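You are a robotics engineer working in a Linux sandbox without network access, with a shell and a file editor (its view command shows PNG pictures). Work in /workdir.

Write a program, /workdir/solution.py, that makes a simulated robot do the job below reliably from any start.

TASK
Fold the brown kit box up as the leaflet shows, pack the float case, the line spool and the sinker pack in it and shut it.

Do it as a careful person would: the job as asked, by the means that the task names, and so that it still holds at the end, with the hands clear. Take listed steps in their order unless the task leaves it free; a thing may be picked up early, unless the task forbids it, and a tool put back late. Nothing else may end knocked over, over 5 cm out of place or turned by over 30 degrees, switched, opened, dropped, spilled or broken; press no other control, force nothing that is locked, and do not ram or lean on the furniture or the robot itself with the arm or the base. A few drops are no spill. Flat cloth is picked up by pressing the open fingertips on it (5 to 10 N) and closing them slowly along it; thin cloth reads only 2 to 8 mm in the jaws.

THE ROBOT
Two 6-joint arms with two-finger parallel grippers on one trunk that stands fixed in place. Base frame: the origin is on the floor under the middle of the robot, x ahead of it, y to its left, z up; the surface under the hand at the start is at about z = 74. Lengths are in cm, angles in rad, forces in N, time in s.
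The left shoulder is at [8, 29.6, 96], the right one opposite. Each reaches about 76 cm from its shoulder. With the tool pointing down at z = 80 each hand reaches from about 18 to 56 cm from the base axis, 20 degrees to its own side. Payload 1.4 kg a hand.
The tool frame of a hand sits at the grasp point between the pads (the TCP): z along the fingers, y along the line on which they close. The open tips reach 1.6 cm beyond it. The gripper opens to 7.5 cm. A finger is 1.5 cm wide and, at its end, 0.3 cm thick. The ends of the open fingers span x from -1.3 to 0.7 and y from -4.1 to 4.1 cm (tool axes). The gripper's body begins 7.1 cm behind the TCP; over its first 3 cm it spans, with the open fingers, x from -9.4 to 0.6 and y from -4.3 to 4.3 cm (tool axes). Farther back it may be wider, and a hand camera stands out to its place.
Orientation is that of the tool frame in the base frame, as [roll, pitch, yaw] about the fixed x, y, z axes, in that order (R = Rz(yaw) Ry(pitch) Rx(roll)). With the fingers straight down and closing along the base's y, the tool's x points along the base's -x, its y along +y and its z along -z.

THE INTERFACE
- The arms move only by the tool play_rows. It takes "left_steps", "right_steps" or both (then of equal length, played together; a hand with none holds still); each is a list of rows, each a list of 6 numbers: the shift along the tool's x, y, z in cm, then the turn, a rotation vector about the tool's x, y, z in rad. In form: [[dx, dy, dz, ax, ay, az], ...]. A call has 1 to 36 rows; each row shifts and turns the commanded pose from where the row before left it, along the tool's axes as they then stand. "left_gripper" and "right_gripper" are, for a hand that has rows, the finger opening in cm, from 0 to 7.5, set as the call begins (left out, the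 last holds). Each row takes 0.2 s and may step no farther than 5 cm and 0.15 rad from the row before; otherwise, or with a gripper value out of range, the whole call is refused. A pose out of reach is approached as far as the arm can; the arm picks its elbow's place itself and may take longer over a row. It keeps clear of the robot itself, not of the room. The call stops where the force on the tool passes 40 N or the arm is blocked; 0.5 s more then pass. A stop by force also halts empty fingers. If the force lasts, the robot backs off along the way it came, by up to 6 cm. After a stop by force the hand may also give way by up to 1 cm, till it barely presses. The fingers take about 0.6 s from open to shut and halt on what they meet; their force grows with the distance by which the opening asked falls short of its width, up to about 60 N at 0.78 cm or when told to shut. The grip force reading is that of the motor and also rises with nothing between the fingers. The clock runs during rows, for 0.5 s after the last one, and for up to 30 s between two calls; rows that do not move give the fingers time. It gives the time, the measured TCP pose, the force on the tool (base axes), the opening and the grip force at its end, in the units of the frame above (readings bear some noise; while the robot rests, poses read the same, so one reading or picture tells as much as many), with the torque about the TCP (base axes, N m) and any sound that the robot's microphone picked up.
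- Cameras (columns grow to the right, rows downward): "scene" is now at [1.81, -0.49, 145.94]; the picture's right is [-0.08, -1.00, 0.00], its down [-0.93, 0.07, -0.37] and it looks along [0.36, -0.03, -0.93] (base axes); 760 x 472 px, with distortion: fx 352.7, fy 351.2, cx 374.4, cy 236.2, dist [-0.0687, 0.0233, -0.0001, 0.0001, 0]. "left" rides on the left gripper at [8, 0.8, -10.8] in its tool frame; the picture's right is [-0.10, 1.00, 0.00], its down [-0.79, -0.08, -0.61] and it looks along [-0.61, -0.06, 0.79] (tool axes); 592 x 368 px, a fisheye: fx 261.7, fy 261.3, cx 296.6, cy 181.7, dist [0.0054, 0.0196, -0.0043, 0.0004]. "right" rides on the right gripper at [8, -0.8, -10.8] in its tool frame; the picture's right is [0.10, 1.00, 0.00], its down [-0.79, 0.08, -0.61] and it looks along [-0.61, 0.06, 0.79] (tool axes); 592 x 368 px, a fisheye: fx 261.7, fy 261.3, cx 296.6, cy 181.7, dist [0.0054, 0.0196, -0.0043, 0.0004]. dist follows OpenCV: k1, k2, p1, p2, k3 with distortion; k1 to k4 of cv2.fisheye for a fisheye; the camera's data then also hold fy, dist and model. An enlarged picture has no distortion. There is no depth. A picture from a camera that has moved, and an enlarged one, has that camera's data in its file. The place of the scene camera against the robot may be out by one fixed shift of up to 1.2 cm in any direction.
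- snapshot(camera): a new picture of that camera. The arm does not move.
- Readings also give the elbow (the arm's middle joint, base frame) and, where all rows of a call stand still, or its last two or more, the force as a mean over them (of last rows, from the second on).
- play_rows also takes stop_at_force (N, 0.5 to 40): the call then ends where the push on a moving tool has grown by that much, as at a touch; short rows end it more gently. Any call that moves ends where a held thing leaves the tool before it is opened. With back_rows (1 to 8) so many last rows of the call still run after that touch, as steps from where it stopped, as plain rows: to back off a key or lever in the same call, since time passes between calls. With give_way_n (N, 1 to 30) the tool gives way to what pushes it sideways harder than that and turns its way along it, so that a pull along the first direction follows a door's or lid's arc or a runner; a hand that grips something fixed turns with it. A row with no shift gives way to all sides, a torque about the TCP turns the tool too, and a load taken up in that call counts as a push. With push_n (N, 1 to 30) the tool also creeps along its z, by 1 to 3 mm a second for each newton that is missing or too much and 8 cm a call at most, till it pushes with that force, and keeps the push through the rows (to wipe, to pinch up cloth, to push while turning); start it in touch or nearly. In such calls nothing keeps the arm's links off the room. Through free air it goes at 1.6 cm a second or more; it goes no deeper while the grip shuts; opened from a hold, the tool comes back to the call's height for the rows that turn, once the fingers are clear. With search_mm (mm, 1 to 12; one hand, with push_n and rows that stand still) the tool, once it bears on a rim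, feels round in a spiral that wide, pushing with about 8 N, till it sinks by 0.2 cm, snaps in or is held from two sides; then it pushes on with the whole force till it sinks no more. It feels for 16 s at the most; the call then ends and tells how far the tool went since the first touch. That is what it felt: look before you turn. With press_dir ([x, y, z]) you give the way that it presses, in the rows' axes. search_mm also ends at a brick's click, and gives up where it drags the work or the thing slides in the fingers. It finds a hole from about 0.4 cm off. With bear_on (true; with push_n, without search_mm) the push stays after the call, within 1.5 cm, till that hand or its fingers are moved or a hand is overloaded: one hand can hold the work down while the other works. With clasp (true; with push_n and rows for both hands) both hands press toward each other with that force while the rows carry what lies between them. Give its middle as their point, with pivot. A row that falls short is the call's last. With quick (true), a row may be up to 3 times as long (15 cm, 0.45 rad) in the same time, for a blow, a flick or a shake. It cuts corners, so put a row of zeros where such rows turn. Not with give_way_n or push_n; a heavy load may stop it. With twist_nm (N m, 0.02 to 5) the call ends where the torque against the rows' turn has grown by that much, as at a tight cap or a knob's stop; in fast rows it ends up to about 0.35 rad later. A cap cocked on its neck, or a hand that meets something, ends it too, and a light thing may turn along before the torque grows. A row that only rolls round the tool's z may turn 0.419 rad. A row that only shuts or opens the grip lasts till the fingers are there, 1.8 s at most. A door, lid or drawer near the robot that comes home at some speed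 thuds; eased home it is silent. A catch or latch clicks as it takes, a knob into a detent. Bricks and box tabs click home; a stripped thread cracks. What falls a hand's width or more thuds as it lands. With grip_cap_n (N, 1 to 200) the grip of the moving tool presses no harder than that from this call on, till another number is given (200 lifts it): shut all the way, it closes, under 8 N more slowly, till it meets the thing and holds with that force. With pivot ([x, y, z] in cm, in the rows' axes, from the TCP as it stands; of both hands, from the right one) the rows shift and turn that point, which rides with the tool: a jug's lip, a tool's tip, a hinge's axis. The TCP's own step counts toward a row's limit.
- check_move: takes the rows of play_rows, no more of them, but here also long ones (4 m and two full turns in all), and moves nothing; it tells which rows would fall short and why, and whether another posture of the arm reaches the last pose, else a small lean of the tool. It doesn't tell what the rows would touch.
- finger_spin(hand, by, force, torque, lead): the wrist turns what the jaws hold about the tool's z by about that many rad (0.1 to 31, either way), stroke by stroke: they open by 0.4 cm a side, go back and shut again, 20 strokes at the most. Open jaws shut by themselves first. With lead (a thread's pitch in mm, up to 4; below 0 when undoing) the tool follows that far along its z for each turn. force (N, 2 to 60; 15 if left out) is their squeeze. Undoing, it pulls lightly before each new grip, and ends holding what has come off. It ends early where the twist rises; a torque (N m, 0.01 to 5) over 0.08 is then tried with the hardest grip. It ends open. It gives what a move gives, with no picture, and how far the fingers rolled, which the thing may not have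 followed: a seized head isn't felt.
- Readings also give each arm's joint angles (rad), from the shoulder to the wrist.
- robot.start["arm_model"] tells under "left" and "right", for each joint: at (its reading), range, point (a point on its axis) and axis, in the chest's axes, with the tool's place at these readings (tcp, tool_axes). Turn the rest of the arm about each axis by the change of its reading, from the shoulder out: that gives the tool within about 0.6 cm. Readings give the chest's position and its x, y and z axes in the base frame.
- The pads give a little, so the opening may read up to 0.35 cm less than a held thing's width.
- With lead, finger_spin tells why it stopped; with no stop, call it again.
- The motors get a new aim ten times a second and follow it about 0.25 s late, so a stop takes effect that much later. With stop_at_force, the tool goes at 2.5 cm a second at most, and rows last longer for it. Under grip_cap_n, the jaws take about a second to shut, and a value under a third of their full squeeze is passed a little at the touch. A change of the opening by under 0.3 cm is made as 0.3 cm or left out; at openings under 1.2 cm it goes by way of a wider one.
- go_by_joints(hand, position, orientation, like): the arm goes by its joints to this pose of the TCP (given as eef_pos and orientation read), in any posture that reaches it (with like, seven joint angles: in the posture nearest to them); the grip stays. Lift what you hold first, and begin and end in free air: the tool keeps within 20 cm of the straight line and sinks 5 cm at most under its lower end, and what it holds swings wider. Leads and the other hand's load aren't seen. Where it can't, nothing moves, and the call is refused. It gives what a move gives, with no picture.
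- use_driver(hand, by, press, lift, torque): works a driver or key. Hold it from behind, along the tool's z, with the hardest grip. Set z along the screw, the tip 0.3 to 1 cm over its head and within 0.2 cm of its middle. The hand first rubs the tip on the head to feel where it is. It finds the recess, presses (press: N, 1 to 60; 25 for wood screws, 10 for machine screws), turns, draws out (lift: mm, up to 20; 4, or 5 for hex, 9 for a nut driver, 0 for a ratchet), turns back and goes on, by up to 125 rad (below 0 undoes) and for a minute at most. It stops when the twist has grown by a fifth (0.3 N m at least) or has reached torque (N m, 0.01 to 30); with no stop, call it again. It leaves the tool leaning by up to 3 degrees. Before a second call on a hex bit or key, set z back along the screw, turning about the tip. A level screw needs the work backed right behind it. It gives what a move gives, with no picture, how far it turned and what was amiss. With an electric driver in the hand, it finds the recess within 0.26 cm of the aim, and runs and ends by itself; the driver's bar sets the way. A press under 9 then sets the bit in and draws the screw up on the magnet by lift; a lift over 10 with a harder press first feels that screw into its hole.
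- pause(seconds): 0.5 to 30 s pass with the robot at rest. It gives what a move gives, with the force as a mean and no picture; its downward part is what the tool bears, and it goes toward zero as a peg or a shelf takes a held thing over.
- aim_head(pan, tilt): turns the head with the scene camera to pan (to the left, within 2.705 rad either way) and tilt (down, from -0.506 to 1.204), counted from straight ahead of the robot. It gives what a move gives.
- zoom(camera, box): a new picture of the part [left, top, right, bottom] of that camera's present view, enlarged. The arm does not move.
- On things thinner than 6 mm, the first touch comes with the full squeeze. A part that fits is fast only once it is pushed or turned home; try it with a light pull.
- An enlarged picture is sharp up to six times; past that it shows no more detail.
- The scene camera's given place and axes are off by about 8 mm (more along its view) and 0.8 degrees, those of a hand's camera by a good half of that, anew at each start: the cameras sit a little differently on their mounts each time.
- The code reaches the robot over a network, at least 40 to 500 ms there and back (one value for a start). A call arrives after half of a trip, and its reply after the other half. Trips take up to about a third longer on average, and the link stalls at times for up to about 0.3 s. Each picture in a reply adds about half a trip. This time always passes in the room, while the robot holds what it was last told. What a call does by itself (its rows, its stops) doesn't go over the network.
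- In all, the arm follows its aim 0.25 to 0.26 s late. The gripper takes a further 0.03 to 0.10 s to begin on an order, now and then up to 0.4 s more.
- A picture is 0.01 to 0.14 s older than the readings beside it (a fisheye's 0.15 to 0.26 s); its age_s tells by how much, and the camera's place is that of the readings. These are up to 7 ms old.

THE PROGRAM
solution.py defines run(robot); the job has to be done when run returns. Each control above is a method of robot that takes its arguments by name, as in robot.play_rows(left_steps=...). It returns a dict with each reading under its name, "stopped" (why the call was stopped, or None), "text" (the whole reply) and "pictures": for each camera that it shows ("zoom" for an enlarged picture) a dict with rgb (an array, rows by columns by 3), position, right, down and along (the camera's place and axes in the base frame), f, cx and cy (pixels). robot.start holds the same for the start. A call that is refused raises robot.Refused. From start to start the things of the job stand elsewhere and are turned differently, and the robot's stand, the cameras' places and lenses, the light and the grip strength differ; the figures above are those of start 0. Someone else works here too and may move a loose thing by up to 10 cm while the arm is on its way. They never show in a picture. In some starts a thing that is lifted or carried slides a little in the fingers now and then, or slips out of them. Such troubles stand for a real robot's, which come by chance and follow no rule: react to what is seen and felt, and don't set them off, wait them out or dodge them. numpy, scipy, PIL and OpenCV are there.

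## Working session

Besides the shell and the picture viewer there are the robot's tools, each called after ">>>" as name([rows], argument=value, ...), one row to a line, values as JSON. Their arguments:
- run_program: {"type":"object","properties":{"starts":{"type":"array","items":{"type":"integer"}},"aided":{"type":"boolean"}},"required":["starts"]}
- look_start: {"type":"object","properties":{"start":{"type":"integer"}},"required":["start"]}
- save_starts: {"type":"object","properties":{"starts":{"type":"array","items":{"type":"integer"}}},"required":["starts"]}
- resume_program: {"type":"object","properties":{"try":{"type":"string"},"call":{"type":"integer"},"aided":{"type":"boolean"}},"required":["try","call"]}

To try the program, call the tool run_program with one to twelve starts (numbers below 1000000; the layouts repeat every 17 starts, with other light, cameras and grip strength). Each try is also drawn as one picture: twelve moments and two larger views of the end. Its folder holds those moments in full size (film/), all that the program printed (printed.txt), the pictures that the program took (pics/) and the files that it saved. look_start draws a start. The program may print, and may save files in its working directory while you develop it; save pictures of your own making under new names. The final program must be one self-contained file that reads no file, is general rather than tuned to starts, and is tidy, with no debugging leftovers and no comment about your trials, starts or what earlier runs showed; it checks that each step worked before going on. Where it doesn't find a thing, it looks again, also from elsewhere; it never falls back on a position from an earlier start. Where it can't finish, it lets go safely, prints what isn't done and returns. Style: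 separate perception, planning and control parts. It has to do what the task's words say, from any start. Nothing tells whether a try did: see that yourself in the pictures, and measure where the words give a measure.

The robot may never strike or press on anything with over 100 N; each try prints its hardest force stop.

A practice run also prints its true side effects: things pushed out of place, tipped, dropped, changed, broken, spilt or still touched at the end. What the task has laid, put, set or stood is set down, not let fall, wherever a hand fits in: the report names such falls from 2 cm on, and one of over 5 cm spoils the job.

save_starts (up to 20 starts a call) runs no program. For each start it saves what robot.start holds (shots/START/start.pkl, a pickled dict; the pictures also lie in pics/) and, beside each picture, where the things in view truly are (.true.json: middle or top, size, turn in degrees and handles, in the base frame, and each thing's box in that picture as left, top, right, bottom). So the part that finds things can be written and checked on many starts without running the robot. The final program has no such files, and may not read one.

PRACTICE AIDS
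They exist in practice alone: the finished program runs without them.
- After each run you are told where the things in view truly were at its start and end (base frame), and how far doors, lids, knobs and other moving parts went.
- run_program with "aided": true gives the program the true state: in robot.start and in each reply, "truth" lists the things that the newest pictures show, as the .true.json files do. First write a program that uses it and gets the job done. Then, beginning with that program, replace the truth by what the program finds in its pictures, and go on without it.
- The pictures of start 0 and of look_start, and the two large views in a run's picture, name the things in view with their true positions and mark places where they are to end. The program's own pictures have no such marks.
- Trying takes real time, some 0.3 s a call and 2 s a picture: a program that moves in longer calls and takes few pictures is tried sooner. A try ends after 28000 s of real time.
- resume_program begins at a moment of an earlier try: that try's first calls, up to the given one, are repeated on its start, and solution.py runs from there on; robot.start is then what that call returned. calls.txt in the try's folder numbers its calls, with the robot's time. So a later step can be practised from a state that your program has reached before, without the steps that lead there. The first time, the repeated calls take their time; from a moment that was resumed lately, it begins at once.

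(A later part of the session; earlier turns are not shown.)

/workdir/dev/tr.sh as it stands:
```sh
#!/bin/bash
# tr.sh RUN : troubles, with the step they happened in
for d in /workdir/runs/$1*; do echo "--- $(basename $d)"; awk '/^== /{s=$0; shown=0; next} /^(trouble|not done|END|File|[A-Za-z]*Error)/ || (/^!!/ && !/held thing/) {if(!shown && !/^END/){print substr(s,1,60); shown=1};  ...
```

>>> run_program(starts=[8,9,10,11,13,16], aided=true)

```text
start 8: the program ran to its end; ended at 662 s after 399 calls; force stops 0; side effects: none; picture: runs/068_start8/film.png
truly, at the start (base frame, cm): brown kit box middle [51.2, 12.1, 74.1], turned -168.0 degrees; float case middle [49.0, 35.9, 74.9], turned 14.0 degrees; brown kit box inside top [51.2, 12.0, 74.3], turned -168.0 degrees; line spool middle [61.7, 38.6, 74.8], turned -75.0 degrees; sinker pack middle [51.8, -31.8, 74.9], turned -78.0 degrees; brown kit box right back ear middle [42.4, -0.6, 74.1], turned to 0.0 degrees (shut 90.0, open 0.0); brown kit box right side middle [40.2, 9.9, 74.1], turned to 0.0 degrees (shut 90.0, open 0.0); brown kit box right lid wing middle [45.5, -10.7, 74.1], turned to 0.0 degrees (shut 90.0, open 0.0); brown kit box right front ear middle [38.1, 20.4, 74.1], turned to -0.0 degrees (shut 90.0, open 0.0); brown kit box back wall middle [53.3, 1.6, 74.1], turned to -0.0 degrees (shut 90.0, open 0.0); brown kit box lid middle [55.4, -8.4, 74.1], turned to 0.0 degrees (shut 90.0, open 0.0); brown kit box lid flap middle [57.4, -17.9, 74.1], turned to 0.0 degrees (shut 90.0, open 0.0); brown kit box front wall middle [49.0, 22.6, 74.1], turned to -0.0 degrees (shut 90.0, open 0.0); brown kit box wall top middle [48.5, 25.5, 74.1], turned to -0.0 degrees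 (shut 90.0, open 0.0); brown kit box inner wall middle [47.9, 28.3, 74.1], turned to -0.0 degrees (shut 90.0, open 0.0); brown kit box left back ear middle [64.3, 3.9, 74.1], turned to 0.0 degrees (shut 90.0, open 0.0)
truly, at the end (base frame, cm): brown kit box middle [39.3, -2.5, 74.1], turned -178.0 degrees; float case middle [40.0, -6.1, 75.2], turned 0.0 degrees; brown kit box inside top [39.3, -2.7, 74.3], turned -178.0 degrees; line spool middle [35.8, 0.3, 75.1], turned -164.0 degrees; sinker pack middle [42.6, 0.4, 75.2], turned -89.0 degrees; brown kit box lid flap middle [39.7, -17.2, 93.6], turned to 72.8 degrees (shut 90.0, open 0.0); brown kit box right lid wing middle [31.5, -15.0, 86.1], turned to 92.6 degrees (shut 90.0, open 0.0); brown kit box lid middle [39.7, -16.5, 85.1], turned to 25.4 degrees (shut 90.0, open 0.0); brown kit box left lid wing middle [47.7, -14.6, 86.1], turned to 93.3 degrees (shut 90.0, open 0.0); brown kit box right back ear middle [33.7, -10.4, 76.7], turned to 92.0 degrees (shut 90.0, open 0.0); brown kit box back wall middle [39.6, -12.4, 76.0], turned to 46.6 degrees (shut 90.0, open 0.0); brown kit box wall top middle [39.1, 5.3, 79.3], turned to 78.4 degrees (shut 90.0, open 0.0); yellow core pin middle [51.0, -70.9, 75.5], turned -90.0 degrees
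truly, parts that move: brown kit box right back ear turns from 90 (shut) to 0 (open) degrees: 0 at the start, -6.3 to 155.4 on the way, 92 at the end; brown kit box right side turns from 90 (shut) to 0 (open) degrees: 0 at the start, 0 to 138.8 on the way, 90.6 at the end; brown kit box right lid wing turns from 90 (shut) to 0 (open) degrees: 0 at the start, 0 to 156.3 on the way, 92.6 at the end; brown kit box right front ear turns from 90 (shut) to 0 (open) degrees: -0 at the start, -6.2 to 143.8 on the way, 89.6 at the end; brown kit box back wall turns from 90 (shut) to 0 (open) degrees: -0 at the start, -2.1 to 90.8 on the way, 46.6 at the end; brown kit box lid turns from 90 (shut) to 0 (open) degrees: 0 at the start, 0 to 49.7 on the way, 25.4 at the end; brown kit box lid flap turns from 90 (shut) to 0 (open) degrees: 0 at the start, -20.4 to 123.8 on the way, 72.8 at the end; brown kit box front wall turns from 90 (shut) to 0 (open) degrees: -0 at the start, -1.3 to 90.5 on the way, 89.6 at the end

start 9: the program ran to its end; ended at 811 s after 493 calls; force stops 0; side effects: none; picture: runs/068_start9/film.png
truly, at the start (base frame, cm): brown kit box middle [32.7, 14.6, 74.1], turned 162.0 degrees; float case middle [34.5, 40.1, 74.9], turned -16.0 degrees; brown kit box inside top [32.7, 14.4, 74.3], turned 162.0 degrees; line spool middle [46.9, 42.6, 74.8], turned -95.0 degrees; sinker pack middle [35.2, -26.9, 74.9], turned -73.0 degrees; brown kit box back wall middle [29.3, 4.4, 74.1], turned to -0.0 degrees (shut 90.0, open 0.0); brown kit box lid middle [26.1, -5.3, 74.1], turned to -0.0 degrees (shut 90.0, open 0.0); brown kit box right back ear middle [18.7, 8.0, 74.1], turned to 0.0 degrees (shut 90.0, open 0.0); brown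 kit box right lid wing middle [16.4, -2.4, 74.1], turned to 0.0 degrees (shut 90.0, open 0.0); brown kit box left back ear middle [40.0, 0.9, 74.1], turned to 0.0 degrees (shut 90.0, open 0.0); brown kit box left lid wing middle [35.7, -8.8, 74.1], turned to 0.0 degrees (shut 90.0, open 0.0); brown kit box right side middle [22.1, 18.1, 74.1], turned to 0.0 degrees (shut 90.0, open 0.0); brown kit box lid flap middle [23.0, -14.5, 74.1], turned to 0.0 degrees (shut 90.0, open 0.0); brown kit box left side middle [43.4, 11.0, 74.1], turned to -0.0 degrees (shut 90.0, open 0.0); brown kit box inner wall middle [37.9, 30.2, 74.1], turned to -0.0 degrees (shut 90.0, open 0.0); brown kit box right front ear middle [25.5, 28.3, 74.1], turned to -0.0 degrees (shut 90.0, open 0.0)
truly, at the end (base frame, cm): brown kit box middle [39.0, 3.3, 74.1], turned -180.0 degrees; yellow core pin middle [36.0, -65.9, 75.5], turned -90.0 degrees; blue core pin middle [36.0, -70.3, 75.5], turned -90.0 degrees; brown kit box wall top middle [38.9, 11.1, 79.3], turned to 79.6 degrees (shut 90.0, open 0.0); brown kit box front wall middle [38.9, 11.4, 76.7], turned to 89.5 degrees (shut 90.0, open 0.0); red core pin middle [36.0, -74.7, 75.4], turned -90.0 degrees; pin board middle [40.7, -70.3, 75.0], turned -90.0 degrees; brown kit box inner wall middle [39.0, 10.7, 76.9], turned to 99.5 degrees (shut 90.0, open 0.0); brown kit box lid flap middle [39.0, 10.3, 76.8], turned to 86.2 degrees (shut 90.0, open 0.0)
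truly, parts that move: brown kit box back wall turns from 90 (shut) to 0 (open) degrees: -0 at the start, -2.3 to 90.6 on the way, 87.6 at the end; brown kit box lid turns from 90 (shut) to 0 (open) degrees: -0 at the start, -0 to 93.6 on the way, 93.6 at the end; brown kit box right back ear turns from 90 (shut) to 0 (open) degrees: 0 at the start, -7.1 to 155.5 on the way, 89.8 at the end; brown kit box right lid wing turns from 90 (shut) to 0 (open) degrees: 0 at the start, 0 to 157.9 on the way, 93.4 at the end; brown kit box left back ear turns from 90 (shut) to 0 (open) degrees: 0 at the start, -12.1 to 155.2 on the way, 89.8 at the end; brown kit box left lid wing turns from 90 (shut) to 0 (open) degrees: 0 at the start, 0 to 156.1 on the way, 92.3 at the end; brown kit box right side turns from 90 (shut) to 0 (open) degrees: 0 at the start, 0 to 139.5 on the way, 91.3 at the end; brown kit box lid flap turns from 90 (shut) to 0 (open) degrees: 0 at the start, -20.9 to 124.8 on the way, 86.2 at the end

start 10: the program ran to its end; ended at 714 s after 399 calls; force stops 0; side effects: none; picture: runs/068_start10/film.png
truly, at the start (base frame, cm): brown kit box middle [47.5, 0.7, 74.1], turned 175.0 degrees; float case middle [49.1, 27.5, 74.9], turned -22.0 degrees; brown kit box inside top [47.5, 0.5, 74.3], turned 175.0 degrees; line spool middle [61.5, 27.2, 74.8], turned -116.0 degrees; sinker pack middle [50.1, -42.3, 74.9], turned -63.0 degrees; brown kit box right lid wing middle [35.5, -19.6, 74.1], turned to 0.0 degrees (shut 90.0, open 0.0); brown kit box right back ear middle [35.4, -9.0, 74.1], turned to 0.0 degrees (shut 90.0, open 0.0); brown kit box lid middle [45.6, -20.2, 74.1], turned to 0.0 degrees (shut 90.0, open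 0.0); brown kit box back wall middle [46.5, -10.0, 74.1], turned to -0.0 degrees (shut 90.0, open 0.0); brown kit box lid flap middle [44.8, -29.9, 74.1], turned to 0.0 degrees (shut 90.0, open 0.0); brown kit box right side middle [36.3, 1.7, 74.1], turned to 0.0 degrees (shut 90.0, open 0.0); brown kit box left lid wing middle [55.7, -21.4, 74.1], turned to 0.0 degrees (shut 90.0, open 0.0); brown kit box right front ear middle [37.3, 12.4, 74.1], turned to -0.0 degrees (shut 90.0, open 0.0); brown kit box left back ear middle [57.7, -11.0, 74.1], turned to 0.0 degrees (shut 90.0, open 0.0); brown kit box left side middle [58.7, -0.3, 74.1], turned to 0.0 degrees (shut 90.0, open 0.0); brown kit box front wall middle [48.4, 11.4, 74.1], turned to -0.0 degrees (shut 90.0, open 0.0)
truly, at the end (base frame, cm): brown kit box middle [38.6, 3.2, 74.1], turned 180.0 degrees; brown kit box wall top middle [38.7, 11.1, 79.3], turned to 79.4 degrees (shut 90.0, open 0.0); brown kit box front wall middle [38.7, 11.4, 76.7], turned to 89.6 degrees (shut 90.0, open 0.0); brown kit box inner wall middle [38.7, 10.7, 76.9], turned to 99.7 degrees (shut 90.0, open 0.0); brown kit box lid flap middle [38.7, 10.2, 76.7], turned to 85.9 degrees (shut 90.0, open 0.0)
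truly, parts that move: brown kit box right lid wing turns from 90 (shut) to 0 (open) degrees: 0 at the start, 0 to 158.3 on the way, 93.6 at the end; brown kit box right back ear turns from 90 (shut) to 0 (open) degrees: 0 at the start, -7 to 155.6 on the way, 89.7 at the end; brown kit box lid turns from 90 (shut) to 0 (open) degrees: 0 at the start, 0 to 93.9 on the way, 93.9 at the end; brown kit box back wall turns from 90 (shut) to 0 (open) degrees: -0 at the start, -2.4 to 90.6 on the way, 87.7 at the end; brown kit box lid flap turns from 90 (shut) to 0 (open) degrees: 0 at the start, -20.5 to 123.2 on the way, 85.9 at the end; brown kit box right side turns from 90 (shut) to 0 (open) degrees: 0 at the start, 0 to 139.4 on the way, 91.2 at the end; brown kit box left lid wing turns from 90 (shut) to 0 (open) degrees: 0 at the start, 0 to 156.3 on the way, 92.3 at the end; brown kit box right front ear turns from 90 (shut) to 0 (open) degrees: -0 at the start, -6.7 to 143.6 on the way, 89.6 at the end

start 11: the program ran to its end; ended at 718 s after 381 calls; force stops 0; side effects: none; picture: runs/068_start11/film.png
truly, at the start (base frame, cm): brown kit box middle [34.6, 5.1, 74.1], turned -175.0 degrees; float case middle [31.6, 30.4, 74.9], turned 6.0 degrees; brown kit box inside top [34.6, 4.9, 74.3], turned -175.0 degrees; line spool middle [46.6, 30.8, 74.8], turned -85.0 degrees; sinker pack middle [34.4, -36.3, 74.9], turned -75.0 degrees; brown kit box back wall middle [35.6, -5.6, 74.1], turned to -0.0 degrees (shut 90.0, open 0.0); brown kit box wall top middle [33.3, 18.6, 74.1], turned to -0.0 degrees (shut 90.0, open 0.0); brown kit box inner wall middle [33.1, 21.4, 74.1], turned to -0.0 degrees (shut 90.0, open 0.0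); brown kit box front wall middle [33.6, 15.7, 74.1], turned to -0.0 degrees (shut 90.0, open 0.0); brown kit box right back ear middle [24.5, -6.6, 74.1], turned to 0.0 degrees (shut 90.0, open 0.0); brown kit box lid middle [36.6, -15.8, 74.1], turned to 0.0 degrees (shut 90.0, open 0.0); brown kit box left front ear middle [44.8, 16.8, 74.1], turned to -0.0 degrees (shut 90.0, open 0.0); brown kit box right lid wing middle [26.5, -17.1, 74.1], turned to 0.0 degrees (shut 90.0, open 0.0); brown kit box right front ear middle [22.4, 14.7, 74.1], turned to -0.0 degrees (shut 90.0, open 0.0); brown kit box left back ear middle [46.8, -4.5, 74.1], turned to 0.0 degrees (shut 90.0, open 0.0); brown kit box right side middle [23.4, 4.0, 74.1], turned to 0.0 degrees (shut 90.0, open 0.0)
truly, at the end (base frame, cm): brown kit box middle [39.0, 2.9, 74.1], turned -180.0 degrees; brown kit box wall top middle [39.0, 10.7, 79.3], turned to 80.2 degrees (shut 90.0, open 0.0); brown kit box front wall middle [39.0, 11.1, 76.7], turned to 89.5 degrees (shut 90.0, open 0.0); brown kit box inner wall middle [39.0, 10.3, 76.9], turned to 98.9 degrees (shut 90.0, open 0.0); brown kit box lid flap middle [39.0, 9.9, 76.6], turned to 85.6 degrees (shut 90.0, open 0.0); yellow core pin middle [36.0, -75.9, 75.5], turned -90.0 degrees; teal t-shirt middle [62.9, -41.8, 77.8], its own corners (two of the hem, then the upper outer ends) [[72.7, -38.6, 74.7], [63.4, -38.3, 74.5], [56.1, -34.6, 74.8], [66.3, -51.4, 74.5]], the middle of its top edge [53.4, -45.8, 75.5], 23% lying open
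truly, parts that move: brown kit box back wall turns from 90 (shut) to 0 (open) degrees: -0 at the start, -3.2 to 90.5 on the way, 87.7 at the end; brown kit box wall top turns from 90 (shut) to 0 (open) degrees: -0 at the start, -0.1 to 98.2 on the way, 80.2 at the end; brown kit box inner wall turns from 90 (shut) to 0 (open) degrees: -0 at the start, -0.1 to 108.4 on the way, 98.9 at the end; brown kit box front wall turns from 90 (shut) to 0 (open) degrees: -0 at the start, -1 to 90.5 on the way, 89.5 at the end; brown kit box right back ear turns from 90 (shut) to 0 (open) degrees: 0 at the start, -6.8 to 155.3 on the way, 89.7 at the end; brown kit box lid turns from 90 (shut) to 0 (open) degrees: 0 at the start, 0 to 94.2 on the way, 94.2 at the end; brown kit box left front ear turns from 90 (shut) to 0 (open) degrees: -0 at the start, -12.4 to 144 on the way, 89.6 at the end; brown kit box right lid wing turns from 90 (shut) to 0 (open) degrees: 0 at the start, 0 to 157.6 on the way, 93.4 at the end

start 13: the program ran to its end; ended at 1772 s after 1033 calls; force stops 0; side effects: none; picture: runs/068_start13/film.png
truly, at the start (base frame, cm): brown kit box middle [45.9, 1.1, 74.1], turned 159.0 degrees; float case middle [41.4, 36.8, 74.9], turned -12.0 degrees; brown kit box inside top [45.8, 0.9, 74.3], turned 159.0 degrees; line spool middle [54.8, 35.1, 74.8], turned -105.0 degrees; sinker pack middle [47.2, -31.4, 74.9], turned -85.0 degrees; brown kit box lid flap middle [35.0, -27.6, 74.1], turned to 0.0 degrees (shut 90.0, open 0.0); brown kit box right front ear middle [39.2, 15.1, 74.1], turned to -0.0 degrees (shut 90.0, open 0.0); brown kit box right side middle [35.4, 5.1, 74.1], turned to 0.0 degrees (shut 90.0,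 open 0.0); brown kit box inner wall middle [51.7, 16.5, 74.1], turned to -0.0 degrees (shut 90.0, open 0.0); brown kit box wall top middle [50.7, 13.8, 74.1], turned to -0.0 degrees (shut 90.0, open 0.0); brown kit box front wall middle [49.7, 11.1, 74.1], turned to -0.0 degrees (shut 90.0, open 0.0); brown kit box lid middle [38.4, -18.5, 74.1], turned to 0.0 degrees (shut 90.0, open 0.0); brown kit box right lid wing middle [28.8, -15.1, 74.1], turned to 0.0 degrees (shut 90.0, open 0.0); brown kit box left lid wing middle [47.8, -22.4, 74.1], turned to 0.0 degrees (shut 90.0, open 0.0); brown kit box right back ear middle [31.6, -4.9, 74.1], turned to 0.0 degrees (shut 90.0, open 0.0); yellow core pin middle [46.0, -70.9, 75.5], turned -90.0 degrees
truly, at the end (base frame, cm): brown kit box middle [35.0, 1.5, 74.2], turned 179.0 degrees; float case middle [41.4, 36.8, 74.9], turned -12.0 degrees; brown kit box inside top [35.0, 1.4, 74.3], turned 179.0 degrees; line spool middle [54.8, 35.1, 74.8], turned -105.0 degrees; sinker pack middle [47.2, -31.4, 74.9], turned -85.0 degrees; brown kit box lid flap middle [34.5, -28.2, 79.4], turned to 19.8 degrees (shut 90.0, open 0.0); brown kit box right lid wing middle [24.5, -19.2, 76.3], turned to 0.9 degrees (shut 90.0, open 0.0); brown kit box lid middle [34.6, -19.1, 76.2], turned to 15.4 degrees (shut 90.0, open 0.0); brown kit box wall top middle [35.2, 12.8, 78.5], turned to 41.9 degrees (shut 90.0, open 0.0); brown kit box left lid wing middle [44.8, -19.6, 76.2], turned to -0.0 degrees (shut 90.0, open 0.0); brown kit box inner wall middle [35.2, 10.4, 79.7], turned to 67.0 degrees (shut 90.0, open 0.0); brown kit box right front ear middle [29.1, 9.7, 77.0], turned to 84.8 degrees (shut 90.0, open 0.0); brown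 kit box front wall middle [35.2, 11.3, 76.2], turned to 52.0 degrees (shut 90.0, open 0.0); yellow core pin middle [46.0, -70.9, 75.5], turned -90.0 degrees; brown kit box right back ear middle [28.8, -6.1, 77.0], turned to 90.6 degrees (shut 90.0, open 0.0); brown kit box back wall middle [34.8, -9.2, 74.2], turned to -0.3 degrees (shut 90.0, open 0.0)
truly, parts that move: brown kit box lid flap turns from 90 (shut) to 0 (open) degrees: 0 at the start, 0 to 39.3 on the way, 19.8 at the end; brown kit box right front ear turns from 90 (shut) to 0 (open) degrees: -0 at the start, -7.7 to 143.5 on the way, 84.8 at the end; brown kit box right side turns from 90 (shut) to 0 (open) degrees: 0 at the start, 0 to 139.9 on the way, 82.9 at the end; brown kit box inner wall turns from 90 (shut) to 0 (open) degrees: -0 at the start, -0 to 114.1 on the way, 67 at the end; brown kit box wall top turns from 90 (shut) to 0 (open) degrees: -0 at the start, -0.1 to 74.7 on the way, 41.9 at the end; brown kit box front wall turns from 90 (shut) to 0 (open) degrees: -0 at the start, -1.2 to 90.5 on the way, 52 at the end; brown kit box lid turns from 90 (shut) to 0 (open) degrees: 0 at the start, 0 to 50.4 on the way, 15.4 at the end; brown kit box right lid wing turns from 90 (shut) to 0 (open) degrees: 0 at the start, 0 to 5.2 on the way, 0.9 at the end

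start 16: the program ran to its end; ended at 840 s after 408 calls; force stops 0; side effects: none; picture: runs/068_start16/film.png
truly, at the start (base frame, cm): brown kit box middle [45.5, 18.1, 74.1], turned -150.0 degrees; float case middle [43.2, 42.5, 74.9], turned 2.0 degrees; brown kit box inside top [45.6, 17.9, 74.3], turned -150.0 degrees; line spool middle [58.7, 41.5, 74.8], turned -101.0 degrees; sinker pack middle [42.7, -27.9, 74.9], turned -82.0 degrees; brown kit box right side middle [35.8, 12.5, 74.1], turned to 0.0 degrees (shut 90.0, open 0.0); brown kit box right back ear middle [41.1, 3.2, 74.1], turned to 0.0 degrees (shut 90.0, open 0.0); brown kit box right front ear middle [30.5, 21.9, 74.1], turned to -0.0 degrees (shut 90.0, open 0.0); brown kit box wall top middle [38.8, 29.9, 74.1], turned to -0.0 degrees (shut 90.0, open 0.0); brown kit box inner wall middle [37.4, 32.4, 74.1], turned to -0.0 degrees (shut 90.0, open 0.0); brown kit box front wall middle [40.2, 27.4, 74.1], turned to -0.0 degrees (shut 90.0, open 0.0); brown kit box right lid wing middle [47.2, -5.4, 74.1], turned to 0.0 degrees (shut 90.0, open 0.0); brown kit box back wall middle [50.9, 8.7, 74.1], turned to -0.0 degrees (shut 90.0, open 0.0); brown kit box left front ear middle [50.0, 32.9, 74.1], turned to -0.0 degrees (shut 90.0, open 0.0); brown kit box lid middle [55.9, -0.1, 74.1], turned to 0.0 degrees (shut 90.0, open 0.0); brown kit box left side middle [55.3, 23.6, 74.1], turned to 0.0 degrees (shut 90.0, open 0.0)
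truly, at the end (base frame, cm): brown kit box middle [39.0, 3.2, 74.1], turned 179.0 degrees; yellow core pin middle [46.0, -65.9, 75.5], turned -90.0 degrees; brown kit box wall top middle [39.1, 11.1, 79.3], turned to 79.7 degrees (shut 90.0, open 0.0); brown kit box front wall middle [39.1, 11.4, 76.7], turned to 89.5 degrees (shut 90.0, open 0.0); brown kit box inner wall middle [39.1, 10.7, 76.9], turned to 99.4 degrees (shut 90.0, open 0.0); brown kit box lid flap middle [39.1, 10.3, 76.7], turned to 85.7 degrees (shut 90.0, open 0.0); blue core pin middle [46.0, -70.3, 75.5], turned -90.0 degrees; brown kit box right back ear middle [33.1, -4.5, 76.6], turned to 90.0 degrees (shut 90.0, open 0.0)
truly, parts that move: brown kit box right side turns from 90 (shut) to 0 (open) degrees: 0 at the start, 0 to 138.9 on the way, 91.1 at the end; brown kit box right back ear turns from 90 (shut) to 0 (open) degrees: 0 at the start, -6.5 to 155.6 on the way, 90 at the end; brown kit box right front ear turns from 90 (shut) to 0 (open) degrees: -0 at the start, -6.3 to 143.8 on the way, 89.6 at the end; brown kit box wall top turns from 90 (shut) to 0 (open) degrees: -0 at the start, -0.1 to 98.1 on the way, 79.7 at the end; brown kit box inner wall turns from 90 (shut) to 0 (open) degrees: -0 at the start, -0.1 to 111.1 on the way, 99.4 at the end; brown kit box front wall turns from 90 (shut) to 0 (open) degrees: -0 at the start, -1.2 to 90.5 on the way, 89.5 at the end; brown kit box right lid wing turns from 90 (shut) to 0 (open) degrees: 0 at the start, 0 to 156.1 on the way, 92.5 at the end; brown kit box back wall turns from 90 (shut) to 0 (open) degrees: -0 at the start, -2.4 to 90.6 on the way, 87.7 at the end
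```

```bash
cd /workdir; dev/tr.sh 068 | cut -c1-150; awk '/== 19/{f=1} f' runs/068_start8/log.txt | cut -c1-170 | sed -n '1p;6,16p'
```

```text
--- 068_start10
   END 399 714s cpu 30 F=90 T=79 I=100 B=87 L=94 fl=86 s+=91 w+=94 fe+=90 be+=90 s-=90 w-=92 fe-=90 be-=90 B[38.6 3.2]180
--- 068_start11
   END 381 718s cpu 28 F=90 T=80 I=99 B=87 L=95 fl=86 s+=91 w+=93 fe+=90 be+=90 s-=90 w-=94 fe-=90 be-=90 B[39.0 2.9]180
--- 068_start13
== 10 lock the inner wall #197 411s (35.6,2.8,179) F=50 T=1 
   trouble: the tabs have not clicked
   trouble: the tabs have not clicked
   trouble: the tabs have not clicked
   trouble: the tabs have not clicked
   not done: lock the inner wall; fold the back wall; fold wing+; fold wing-; fold the flap; put the box ready for packing; pack the float case; pack 
   END 1033 1772s cpu 27 F=52 T=42 I=67 L=15 fl=20 s+=83 w+=1 fe+=85 be+=91 s-=84 fe-=85 be-=91 B[35.0 1.5]179
--- 068_start16
   END 408 840s cpu 35 F=90 T=80 I=99 B=88 L=94 fl=86 s+=91 w+=92 fe+=90 be+=90 s-=90 w-=92 fe-=90 be-=90 B[39.0 3.2]179
--- 068_start8
== 19 shut the lid #364 622s (38.9,-2.3,181) F=90 T=78 I=101
   trouble: the wings have not gone in
   trouble: the box does not look as it should
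   trouble: the box does not look as it should
   trouble: the box does not look as it should
   not done: shut the lid
   END 399 660s cpu 29 F=90 T=78 I=101 B=47 L=25 fl=73 s+=91 w+=93 fe+=90 be+=92 s-=89 w-=93 fe-=90 be-=92 B[39.3 -2.5]182
--- 068_start9
== 17 pack the line spool #367 623s (39.2,3.3,180) F=90 T=79
   trouble: the left hand does not hold the line spool
== 18 pack the sinker pack #394 661s (39.3,3.2,180) F=90 T=7
   trouble: the right hand does not hold the sinker pack
   trouble: the right hand does not hold the sinker pack
   END 493 811s cpu 38 F=90 T=80 I=100 B=87 L=94 fl=86 s+=91 w+=93 fe+=90 be+=90 s-=90 w-=92 fe-=90 be-=90 B[39.0 3.3]180
== 19 shut the lid #364 622s (38.9,-2.3,181) F=90 T=78 I=101 B=31 L=20 fl=72 s+=91 w+=93 fe+=90 be+=92 s-=89 w-=93 fe-=90 be-=91 B[39.0 -2.4]182
  #373 634s l4[0.0 -8.6 3.9] F[-1 1 -0] w0.0/39 
  #374 635s r3[0.1 15.3 5.0] F[-1 -1 0] w1.5/0 B=34 B[39.0 -2.3]181
  #375 639s l16[-0.1 -8.3 4.5] F[0 6 0] w0.0/38 r16[0.4 7.6 5.9] F[-0 -7 -0] w1.5/1 B=91 L=25 B[39.1 -2.8]181
  #376 640s r1[0.4 7.3 6.6] F[1 -9 0] w3.0/0 be-=93 B[39.2 -2.7]181
  #377 641s r1[0.4 7.0 7.3] F[-1 -7 -1] w4.5/1  B[39.3 -2.6]181
  #378 642s r1[0.4 6.7 8.0] F[-1 -6 -0] w6.0/1 
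  #379 643s r1[0.5 6.5 8.7] F[0 -7 -1] w7.5/0 be+=93 B[39.3 -2.6]182
  #380 648s r18[0.3 4.9 7.6] F[2 -7 -7] w7.5/0 L=50 be+=99 be-=99 B[39.3 -2.5]182
  #381 649s l4[0.4 -9.1 4.0] F[-2 0 0] w0.0/39 r4[0.3 5.0 7.5] F[-0 -1 -7] w7.5/0  B[39.3 -2.6]182
 look #384 mis0 err [0.1 -0.1 -0.0][-0 -0 -0] be+-7 be--7 | prior [0.5 -0.2 0.0][0 0 -1] L+16 be
trouble: the wings have not gone in
```

```bash
cd /workdir; for s in 9 10 11 16; do awk '/== 19/{f=1} f' runs/068_start$s/log.txt | grep -E "r16|r18|r1\[.*w7.5/" | head -3 | sed -E 's/.*(r1[68]?\[[^]]*\] F\[[^]]*\]).*/\1/' | tr '\n' ' '; echo; done; awk '/== 10/{f=1} f' runs/068_start13/log.txt | cut -c1-150 | head -26; sed -n '/^def follow_box/,/^class /p' src/c_vision.py
```

```text
r16[0.2 7.6 5.8] F[-0 -7 -1] r1[0.1 6.3 7.6] F[1 -6 2] r18[0.1 4.9 5.9] F[-2 -5 -2] 
r16[0.1 7.7 5.8] F[0 -8 -3] r1[0.2 6.5 7.7] F[0 -4 2] r18[0.2 5.1 5.9] F[-3 -5 -3] 
r16[0.2 7.7 6.0] F[1 -7 -2] r1[0.1 6.4 7.7] F[1 -6 1] r18[0.2 5.0 6.1] F[-2 -5 -2] 
r16[0.6 7.8 5.7] F[1 -9 -2] r1[0.4 6.5 7.7] F[1 -6 1] r18[0.5 5.1 5.9] F[-0 -5 -2] 
== 10 lock the inner wall #197 411s (35.6,2.8,179) F=50 T=1 I=1 L=14 fl=20 s+=92 w+=1 fe+=88 be+=92 s-=83 fe-=85 be-=92 B[35.6 2.7]180
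  #198 415s l8[1.8 -18.0 3.6] F[-0 1 0] w4.3/0 
 look #200 mis0 err [0.2 0.1 -0.0][-0 -0 -0] fl+7 fe+-4 | prior [-0.0 -0.0 0.0][0 0 -0] fe+-4
  #201 424s l36[2.3 -8.7 2.1] F[0 -7 -1] w4.2/4 F=88 T=68 I=86 fe+=90 s-=88 fe-=89
  #203 429s l3[2.1 -6.7 3.5] F[-0 1 0] w4.1/1 F=82 T=58 I=62 s-=87 B[35.6 2.8]180
  #204 431s l3[2.1 -6.7 3.1] F[-1 1 -2] w3.7/1 F=84 T=60 I=70
  #205 432s l3[2.1 -6.7 2.2] F[-1 1 -3] w3.3/1 F=86 T=65 I=78 s-=89
  #206 434s l3[2.2 -6.7 0.4] F[-1 0 -0] w3.2/3 F=88 T=58 I=93 B[35.6 2.7]180
  #207 436s l3[2.1 -7.4 0.4] F[-0 1 0] w2.0/2 F=89 T=66 I=101 s-=88 B[35.8 3.0]179/1
!! 207 stopped in row 3 (left hand): the held thing left the tool; the commanded pose is now the measured one [-0 1 -0] [1 1 0]
  #208 437s r5[9.4 3.2 2.3] F[-2 0 -21] w0.2/52  B[35.7 2.8]180
  #209 438s l1[2.2 -7.5 1.0] F[1 -1 2] w2.0/2 
  #210 440s l1[2.3 -7.8 0.9] F[2 -1 -0] w0.8/52 F=90 T=69 I=111
  #211 441s l1[2.3 -7.8 0.9] F[1 0 1] w0.9/14 
  #212 443s l3[2.1 -7.9 0.7] F[1 0 -13] w0.9/13 
  #213 444s l3[2.1 -8.0 0.7] F[-0 1 -15] w0.9/14 
  #214 445s l2[2.1 -8.0 0.9] F[1 -1 -1] w0.9/14 
  #215 448s l8[2.5 -7.6 4.0] F[0 1 1] w2.8/3 F=84 T=48 I=80 B[35.7 2.7]180
  #216 449s l3[2.5 -7.7 3.3] F[-1 -0 -12] w2.9/6 F=85 T=58 I=78
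  #217 451s l3[2.5 -7.7 3.1] F[1 -0 -19] w2.9/10 T=64 I=73 s-=89
  #218 453s l3[2.5 -7.8 2.8] F[-0 -2 -25] w3.0/15 T=66 I=72
  #219 454s l4[2.4 -7.4 3.4] F[-1 2 -3] w2.9/14 
  #220 456s l7[2.4 -7.3 3.1] F[-0 1 0] w2.1/2 F=88 T=62 I=92 s-=88 B[35.8 2.9]180
!! 220 stopped in row 5 (left hand): the held thing left the tool; the commanded pose is now the measured one [-0 1 0] [1 1 0]
  #221 458s r5[9.5 3.2 2.2] F[0 -1 -21] w0.2/52 T=61 B[35.7 2.8]180
  #222 460s l4[2.3 -7.4 1.6] F[-4 1 -1] w2.1/1 T=66 I=98 B[35.8 2.8]180
def follow_box(views, top, box, doubt, holds, tolerance):
    """Fit the box from where it was believed to be; if that leaves a misfit in the first view, search for it there."""
    evidence, best = Evidence(views[0][0], top), fit_box(views, box, doubt, holds)[0]
    unsure = {name: value for name, value in zip(CREASES, doubt[6:]) if value > 5}
    for _ in range(2):
        if evidence.misfit(best) > tolerance:
            box = evidence.bend(evidence.place(box, range(-42, 43, 6), 14), unsure)
            best = min(best, fit_box(views, box, doubt, holds, 2.5)[0], key=evidence.misfit)
    if evidence.misfit(best) > 4 * tolerance:
        raise Trouble("the box does not look as it should")
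    return best


# ======================================================================================
# Perception: the things to pack, by the colours of their tops
# ======================================================================================

def item_pattern(name, yaw, eye, density):
    """The (lightness, redness, blueness) of an item as a small map, and its mask; `eye` is counted from the middle of its top."""
    length, width, height = Item.SIZES[name]
    half = np.ceil((np.hypot(length, width) / 2 + 0.5) * density) / density
    cells, white = Grid((-half, -half), (half + 0.01, half + 0.01), 0, density).points, (0.95, 0.25, 0.3)

    def seen(depth):
        return ((cells + (cells - eye) * depth / eye[2]) @ turn(UP, yaw))[..., :2]

    def patch(length, width, u=0.0, v=0.0, depth=0.0):
        return (abs(seen(depth) - (u, v)) < (length / 2, width / 2)).all(2)

    if name == "float case":
        parts = [(patch(length, width), (0.2, 0.1, 0.1)), (patch(length - 0.4, width - 0.4, depth=height - 0.2), (-0.5, 0.15, 0.55)),
                 *((patch(3.7, 1.2, -3.4, v, 0.7), (0.9, 0.3, -0.7)) for v in (-0.9, 0.9)), (patch(5.1, 3.7, 3.3), white)]
    elif name == "line spool":
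        top, foot = (np.linalg.norm(seen(depth), axis=2) for depth in (0, height))
        parts = [(top < 3.2, (-0.1, 0, 0)), (foot < length / 2, (-0.9, 0.05, -0.4)), (top < length / 2, (-0.5, 0.15, -0.05)),
                 (top < 2.25, (0.95, 0.3, -0.3))]
    else:
        parts = [(patch(length, width), (-0.9, 1.4, 0.1)), (patch(4.7, 3.2), white)]
    pattern = np.zeros(cells.shape, np.float32)
    for where, colour in parts:
        pattern[where] = colour
    return cv2.GaussianBlur(pattern, (0, 0), 0.15 * density), pattern.any(2).astype(np.float32)


def correlate(image, pattern):
    return cv2.matchTemplate(image.astype(np.float32), pattern.astype(np.float32), cv2.TM_CCORR)


def find_item(view, vacant, name, near, radius, yaws, density=3):
    """How well an item fits the picture (1 at best, 0 for bare table) at its best place round `near`, and the item there.

    `vacant(points)` tells where the item's middle can be."""
    length, _, height = Item.SIZES[name]
    span = radius + length / 2 + 2
    grid = Grid(vec(*near[:2]) - span, vec(*near[:2]) + span, TABLE_Z + height, density)
    light, hue, blue = map(np.nan_to_num, view.read(grid.points, view.light, view.hue, view.blue))
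    light, hue, blue = (cv2.GaussianBlur(part, (0, 0), 0.12 * density)
                        for part in (np.maximum(light - 4, -0.7) / 0.35, np.clip(hue / 2, -0.3, 1.5), np.clip(blue, -1, 1)))
    tints, taken, found = np.dstack([hue, blue]), ~vacant(grid.points), []
    for yaw in [0] if name == "line spool" else yaws:
        pattern, mask = item_pattern(name, yaw, view.eye - grid.points.mean((0, 1)), density)
        shades, tint = (pattern[..., 0] - np.average(pattern[..., 0], weights=mask)) * mask, pattern[..., 1:] * mask[..., None]
        spread = correlate(light ** 2, mask) - correlate(light, mask) ** 2 / mask.sum() + 0.1 * mask.sum()
        by_shade = correlate(light, shades) / np.sqrt(spread * (shades ** 2).sum())
        by_tint = correlate(tints, tint) / np.sqrt(correlate(hue ** 2 + blue ** 2 + 0.005, mask) * (tint ** 2).sum())
        inner = (slice(len(mask) // 2, -(len(mask) // 2)),) * 2
        _, score, _, (column, row) = cv2.minMaxLoc(by_shade * (1 + by_tint) / 2 - taken[inner])
        found.append((score, Item(name, *grid.points[inner][row, column, :2], yaw)))
    return max(found, key=lambda pair: pair[0])


def search_item(view, vacant, name, table):
    """The same for the whole table."""
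    return max((find_item(view, vacant, name, ((table.edge + table.back) / 2, y), 25, range(0, 360, 15)) for y in (-42, 0, 42)),
               key=lambda pair: pair[0])
```

```bash
cd /workdir; for f in runs/06[78]_start*/log.txt; do awk '/== 11/{f=0} f; /== 10/{f=1}' $f > /tmp/s.txt; echo "$(echo $f | cut -d/ -f2) n=$(grep -c '^  #' /tmp/s.txt) $(grep -E '[lr]36\[' /tmp/s.txt | head -1 | sed -E 's/^ +#[0-9]+ [0-9]+s //; s/ fe.*//; s/ s-.*//') | $(grep -m1 -E 'w0\.[89]/[3-6]' /tmp/s.txt | sed -E 's/^ +#[0-9]+ [0-9]+s //; s/ B\[.*//')"; done; awk '/== 10/{f=1} f' runs/068_start13/log.txt | grep -v '^!!' | cut -c1-100 | sed -n '26,36p'
```

```text
067_start2 n=36 l36[2.1 -7.7 3.2] F[0 -5 -10] w4.2/5 F=82 T=84 I=32 | l1[2.2 -7.9 0.4] F[-1 0 4] w0.8/52 T=69 I=111 s-=88
067_start3 n=22 l36[2.2 -7.8 3.1] F[0 -6 -10] w4.2/5 F=82 T=85 I=30 | l1[2.5 -7.9 1.2] F[1 0 3] w0.8/56 F=90 T=71 I=109
067_start4 n=121 l36[2.1 -8.4 1.5] F[-1 -6 -6] w4.1/4 F=88 T=78 I=79 | l1[2.2 -7.9 0.9] F[1 -1 0] w0.8/42 T=71 I=110 fe-=90
067_start5 n=20 l36[1.8 -7.9 3.4] F[-0 -5 -12] w4.2/6 F=79 T=91 I=16 | l1[2.0 -7.9 0.8] F[-1 1 2] w0.8/54 F=90 T=72 I=108 s-=88
067_start6 n=21 l36[2.1 -7.9 2.7] F[-1 -4 -10] w4.1/5 F=84 T=78 I=50 | l1[2.2 -7.8 0.3] F[1 -1 0] w0.8/58 F=90 T=70 I=110
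067_start7 n=34 l36[2.0 -7.7 2.7] F[0 -8 -4] w4.2/5 F=84 T=71 I=55 | l1[2.0 -7.9 1.2] F[0 0 -0] w0.8/55 F=90 T=70 I=110
068_start10 n=35 l36[2.1 -7.7 3.5] F[1 -4 -13] w4.2/5 F=79 T=88 I=21 | l1[2.2 -8.0 0.6] F[-0 -1 0] w0.9/30 F=90 T=71 I=109 s-=88
068_start11 n=18 l36[2.2 -8.0 3.4] F[-0 -5 -13] w4.2/4 F=81 T=87 I=25 | l1[2.2 -8.0 1.1] F[-1 1 3] w0.8/50 F=90 T=72 I=108 s-=88
068_start13 n=803 l36[2.3 -8.7 2.1] F[0 -7 -1] w4.2/4 F=88 T=68 I=86 | l1[2.3 -7.8 0.9] F[2 -1 -0] w0.8/52 F=90 T=69 I=111
068_start16 n=18 l36[2.1 -7.8 3.3] F[-0 -5 -11] w4.2/5 F=80 T=86 I=26 | l1[2.2 -7.9 1.4] F[1 -1 0] w0.8/45 F=90 T=69 I=111 s-=88
068_start8 n=43 l36[1.8 -7.8 3.9] F[1 -3 -13] w4.2/5 F=85 T=80 I=19 | l1[2.1 -7.9 0.6] F[2 -1 5] w0.9/42 F=90 T=71 I=110
068_start9 n=18 l36[1.8 -8.3 3.4] F[0 -3 -14] w4.2/5 F=79 T=92 I=14 | l1[1.7 -8.1 1.2] F[-0 -1 1] w0.9/58 F=90 T=71 I=109 s-=88
  #224 463s l1[2.3 -7.8 1.5] F[-0 1 -3] w0.9/13 
  #225 464s l3[2.3 -7.9 1.4] F[1 2 -14] w0.9/13 
  #226 466s l3[2.3 -7.9 1.0] F[0 1 -12] w0.9/10 
  #227 467s l2[2.3 -7.9 1.1] F[0 2 -3] w0.9/10 
  #228 470s l8[2.6 -7.5 3.7] F[0 3 -0] w2.8/3 F=86 T=51 I=84
  #229 471s l3[2.6 -7.7 3.2] F[0 -0 -13] w2.9/7 T=58 I=78
  #230 472s l3[2.6 -7.7 3.0] F[-1 1 -19] w2.9/12 T=64 I=75
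  #231 474s l3[2.6 -7.8 2.7] F[-1 -1 -28] w3.0/14 T=68 s-=89
  #232 475s l3[2.6 -7.4 3.4] F[-1 3 -4] w3.0/13 I=72
  #233 478s l7[2.5 -7.3 3.0] F[1 0 0] w2.4/2 F=87 T=61 I=90 B[35.8 2.9]180
  #234 479s r5[9.5 3.2 2.1] F[1 1 -20] w0.2/52 I=95
```

```bash
cd /workdir; f(){ awk '/== 11/{f=0} f; /== 10/{f=1}' runs/$1/log.txt | grep -v -E '^!!|look|r5\[' | sed -E 's/^ +#[0-9]+ [0-9]+s //; s/ B\[[^ ]* [^ ]*//; s/sound.*(click).*/CLICK/' | cut -c1-90; }; f 068_start11 | sed -n '2,12p'; echo; f 068_start8 | sed -n '2,36p' ; echo; f 067_start4 | tail -16 | head -11
```

```text
l36[2.2 -8.0 3.4] F[-0 -5 -13] w4.2/4 F=81 T=87 I=25 s-=90 fe-=89
l3[2.2 -6.6 3.9] F[-1 -0 -2] w4.1/0 F=87 T=84 I=18 fe+=90 s-=88
l3[2.1 -6.6 3.1] F[-1 0 -2] w3.6/2 F=90 T=97 I=23 s-=90 fe-=92
l3[2.2 -6.6 2.5] F[-2 3 -8] w3.4/3 T=98 I=33 fe-=91
l3[2.1 -6.7 0.9] F[-0 0 -3] w3.1/1 I=53
l3[2.0 -7.4 1.0] F[2 -1 2] w2.3/13 F=89 T=92 I=69 fe-=90
l1[2.2 -8.0 1.1] F[-1 1 3] w0.8/50 F=90 T=72 I=108 s-=88
l1[2.2 -7.9 1.1] F[-1 0 3] w0.9/14 
l3[2.1 -8.0 0.9] F[-1 -1 -9] w0.9/11 T=76 I=105
l3[2.1 -8.0 0.7] F[1 -0 -14] w0.9/11 T=80 I=100 heard: click, click
l2[2.0 -8.0 0.9] F[1 0 -0] w0.9/11 

l36[1.8 -7.8 3.9] F[1 -3 -13] w4.2/5 F=85 T=80 I=19 s-=87 fe-=90
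l3[1.9 -6.9 4.0] F[-0 2 -3] w4.1/0 F=83 T=90 I=14 s-=89 fe-=89
l3[1.8 -6.9 3.7] F[0 3 -7] w3.8/1 I=23
l3[1.9 -6.8 3.1] F[0 -1 1] w3.3/4 F=86 T=86 I=44
r4[8.6 3.3 2.1] F[1 3 -16] w0.2/57 T=87 I=41
l1[1.9 -6.6 2.1] F[1 1 -5] w3.3/2 F=90 T=97 I=42 s-=90 fe-=91
l3[2.0 -6.7 0.2] F[0 0 0] w3.2/2 I=56 s+=90 fe-=90
r4[8.7 3.3 2.1] F[1 1 -17] w0.2/57 s+=92
l1[2.0 -6.7 0.2] F[-0 3 -4] w3.2/3 
l3[1.9 -7.4 0.3] F[-0 -0 -0] w2.2/3 F=89 T=84 I=82 s+=90 s-=89
r4[8.6 2.5 2.7] F[1 0 0] w0.2/57 
l2[1.9 -7.4 0.3] F[1 0 1] w2.2/3 
r2[8.7 2.5 2.7] F[1 1 1] w0.2/57 
l1[1.7 -7.4 0.4] F[1 -2 1] w2.2/3 
r3[8.6 3.2 2.1] F[-1 -2 -22] w0.2/57 s+=92
l1[1.8 -7.3 0.3] F[-1 1 0] w2.2/2 s+=90
r4[8.8 3.2 2.1] F[2 1 -17] w0.2/56 s+=92
l1[2.0 -7.5 0.5] F[2 -2 0] w2.2/3 
l1[2.1 -7.9 0.6] F[2 -1 5] w0.9/42 F=90 T=71 I=110
l1[2.1 -7.9 0.6] F[1 -1 5] w0.9/42 
l3[2.0 -8.0 0.4] F[2 -1 -12] w0.9/42 
l3[2.0 -8.0 0.4] F[3 -2 -15] w0.9/42 
l2[2.0 -7.9 0.6] F[1 -2 1] w0.9/42 
l8[2.5 -7.7 4.1] F[1 0 -0] w2.8/0 F=87 T=67 I=66 s-=87
l3[2.7 -7.9 3.3] F[2 -1 -16] w2.7/51 T=69
l3[2.7 -7.8 2.8] F[2 -2 -20] w3.0/25 T=70 s+=90
l3[3.0 -7.9 2.6] F[1 -1 -27] w2.9/22 T=72 s-=88
l4[2.6 -7.4 3.2] F[-1 1 -4] w2.9/23 I=65
l7[2.6 -7.4 2.8] F[1 -2 1] w2.2/2 F=88 T=75 I=78
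r4[8.6 3.2 2.1] F[1 1 -16] w0.2/58 T=74 s+=92
l4[2.6 -7.4 1.3] F[-1 1 -2] w2.2/1 T=76 I=87
l1[2.6 -7.9 1.4] F[1 1 -3] w0.8/57 F=90 T=69 I=111
l1[2.6 -7.9 1.4] F[1 0 -3] w0.9/12 
l3[2.5 -8.0 1.2] F[1 -0 -11] w0.9/12 T=76 I=105
l3[2.6 -8.0 0.5] F[1 1 -11] w0.9/10 T=80 I=100 s+=90 heard: click, click

l2[2.3 -7.3 1.8] F[-3 0 -2] w2.2/1 I=98
l1[2.2 -7.7 1.8] F[-0 1 -3] w0.8/60 F=90 T=71 I=109
l1[2.2 -7.8 1.8] F[-2 1 -3] w0.9/13 
l3[2.2 -7.8 1.5] F[-0 0 -11] w0.9/11 
l3[2.2 -7.9 0.6] F[-2 0 -13] w0.9/11 T=73 I=108
l2[2.2 -7.8 0.9] F[-0 -1 -0] w0.9/10 
l8[2.6 -7.5 3.8] F[-3 -1 -0] w2.7/0 
l3[2.6 -7.6 3.1] F[-1 -0 -10] w2.8/6 T=78 I=102
l3[2.6 -7.6 2.8] F[0 0 -21] w2.9/9 T=82 I=97 heard: click, click
l3[2.7 -7.3 3.5] F[-1 -1 0] w2.8/6 
l1[2.6 -7.4 3.5] F[-2 -1 -2] w2.8/6 
```

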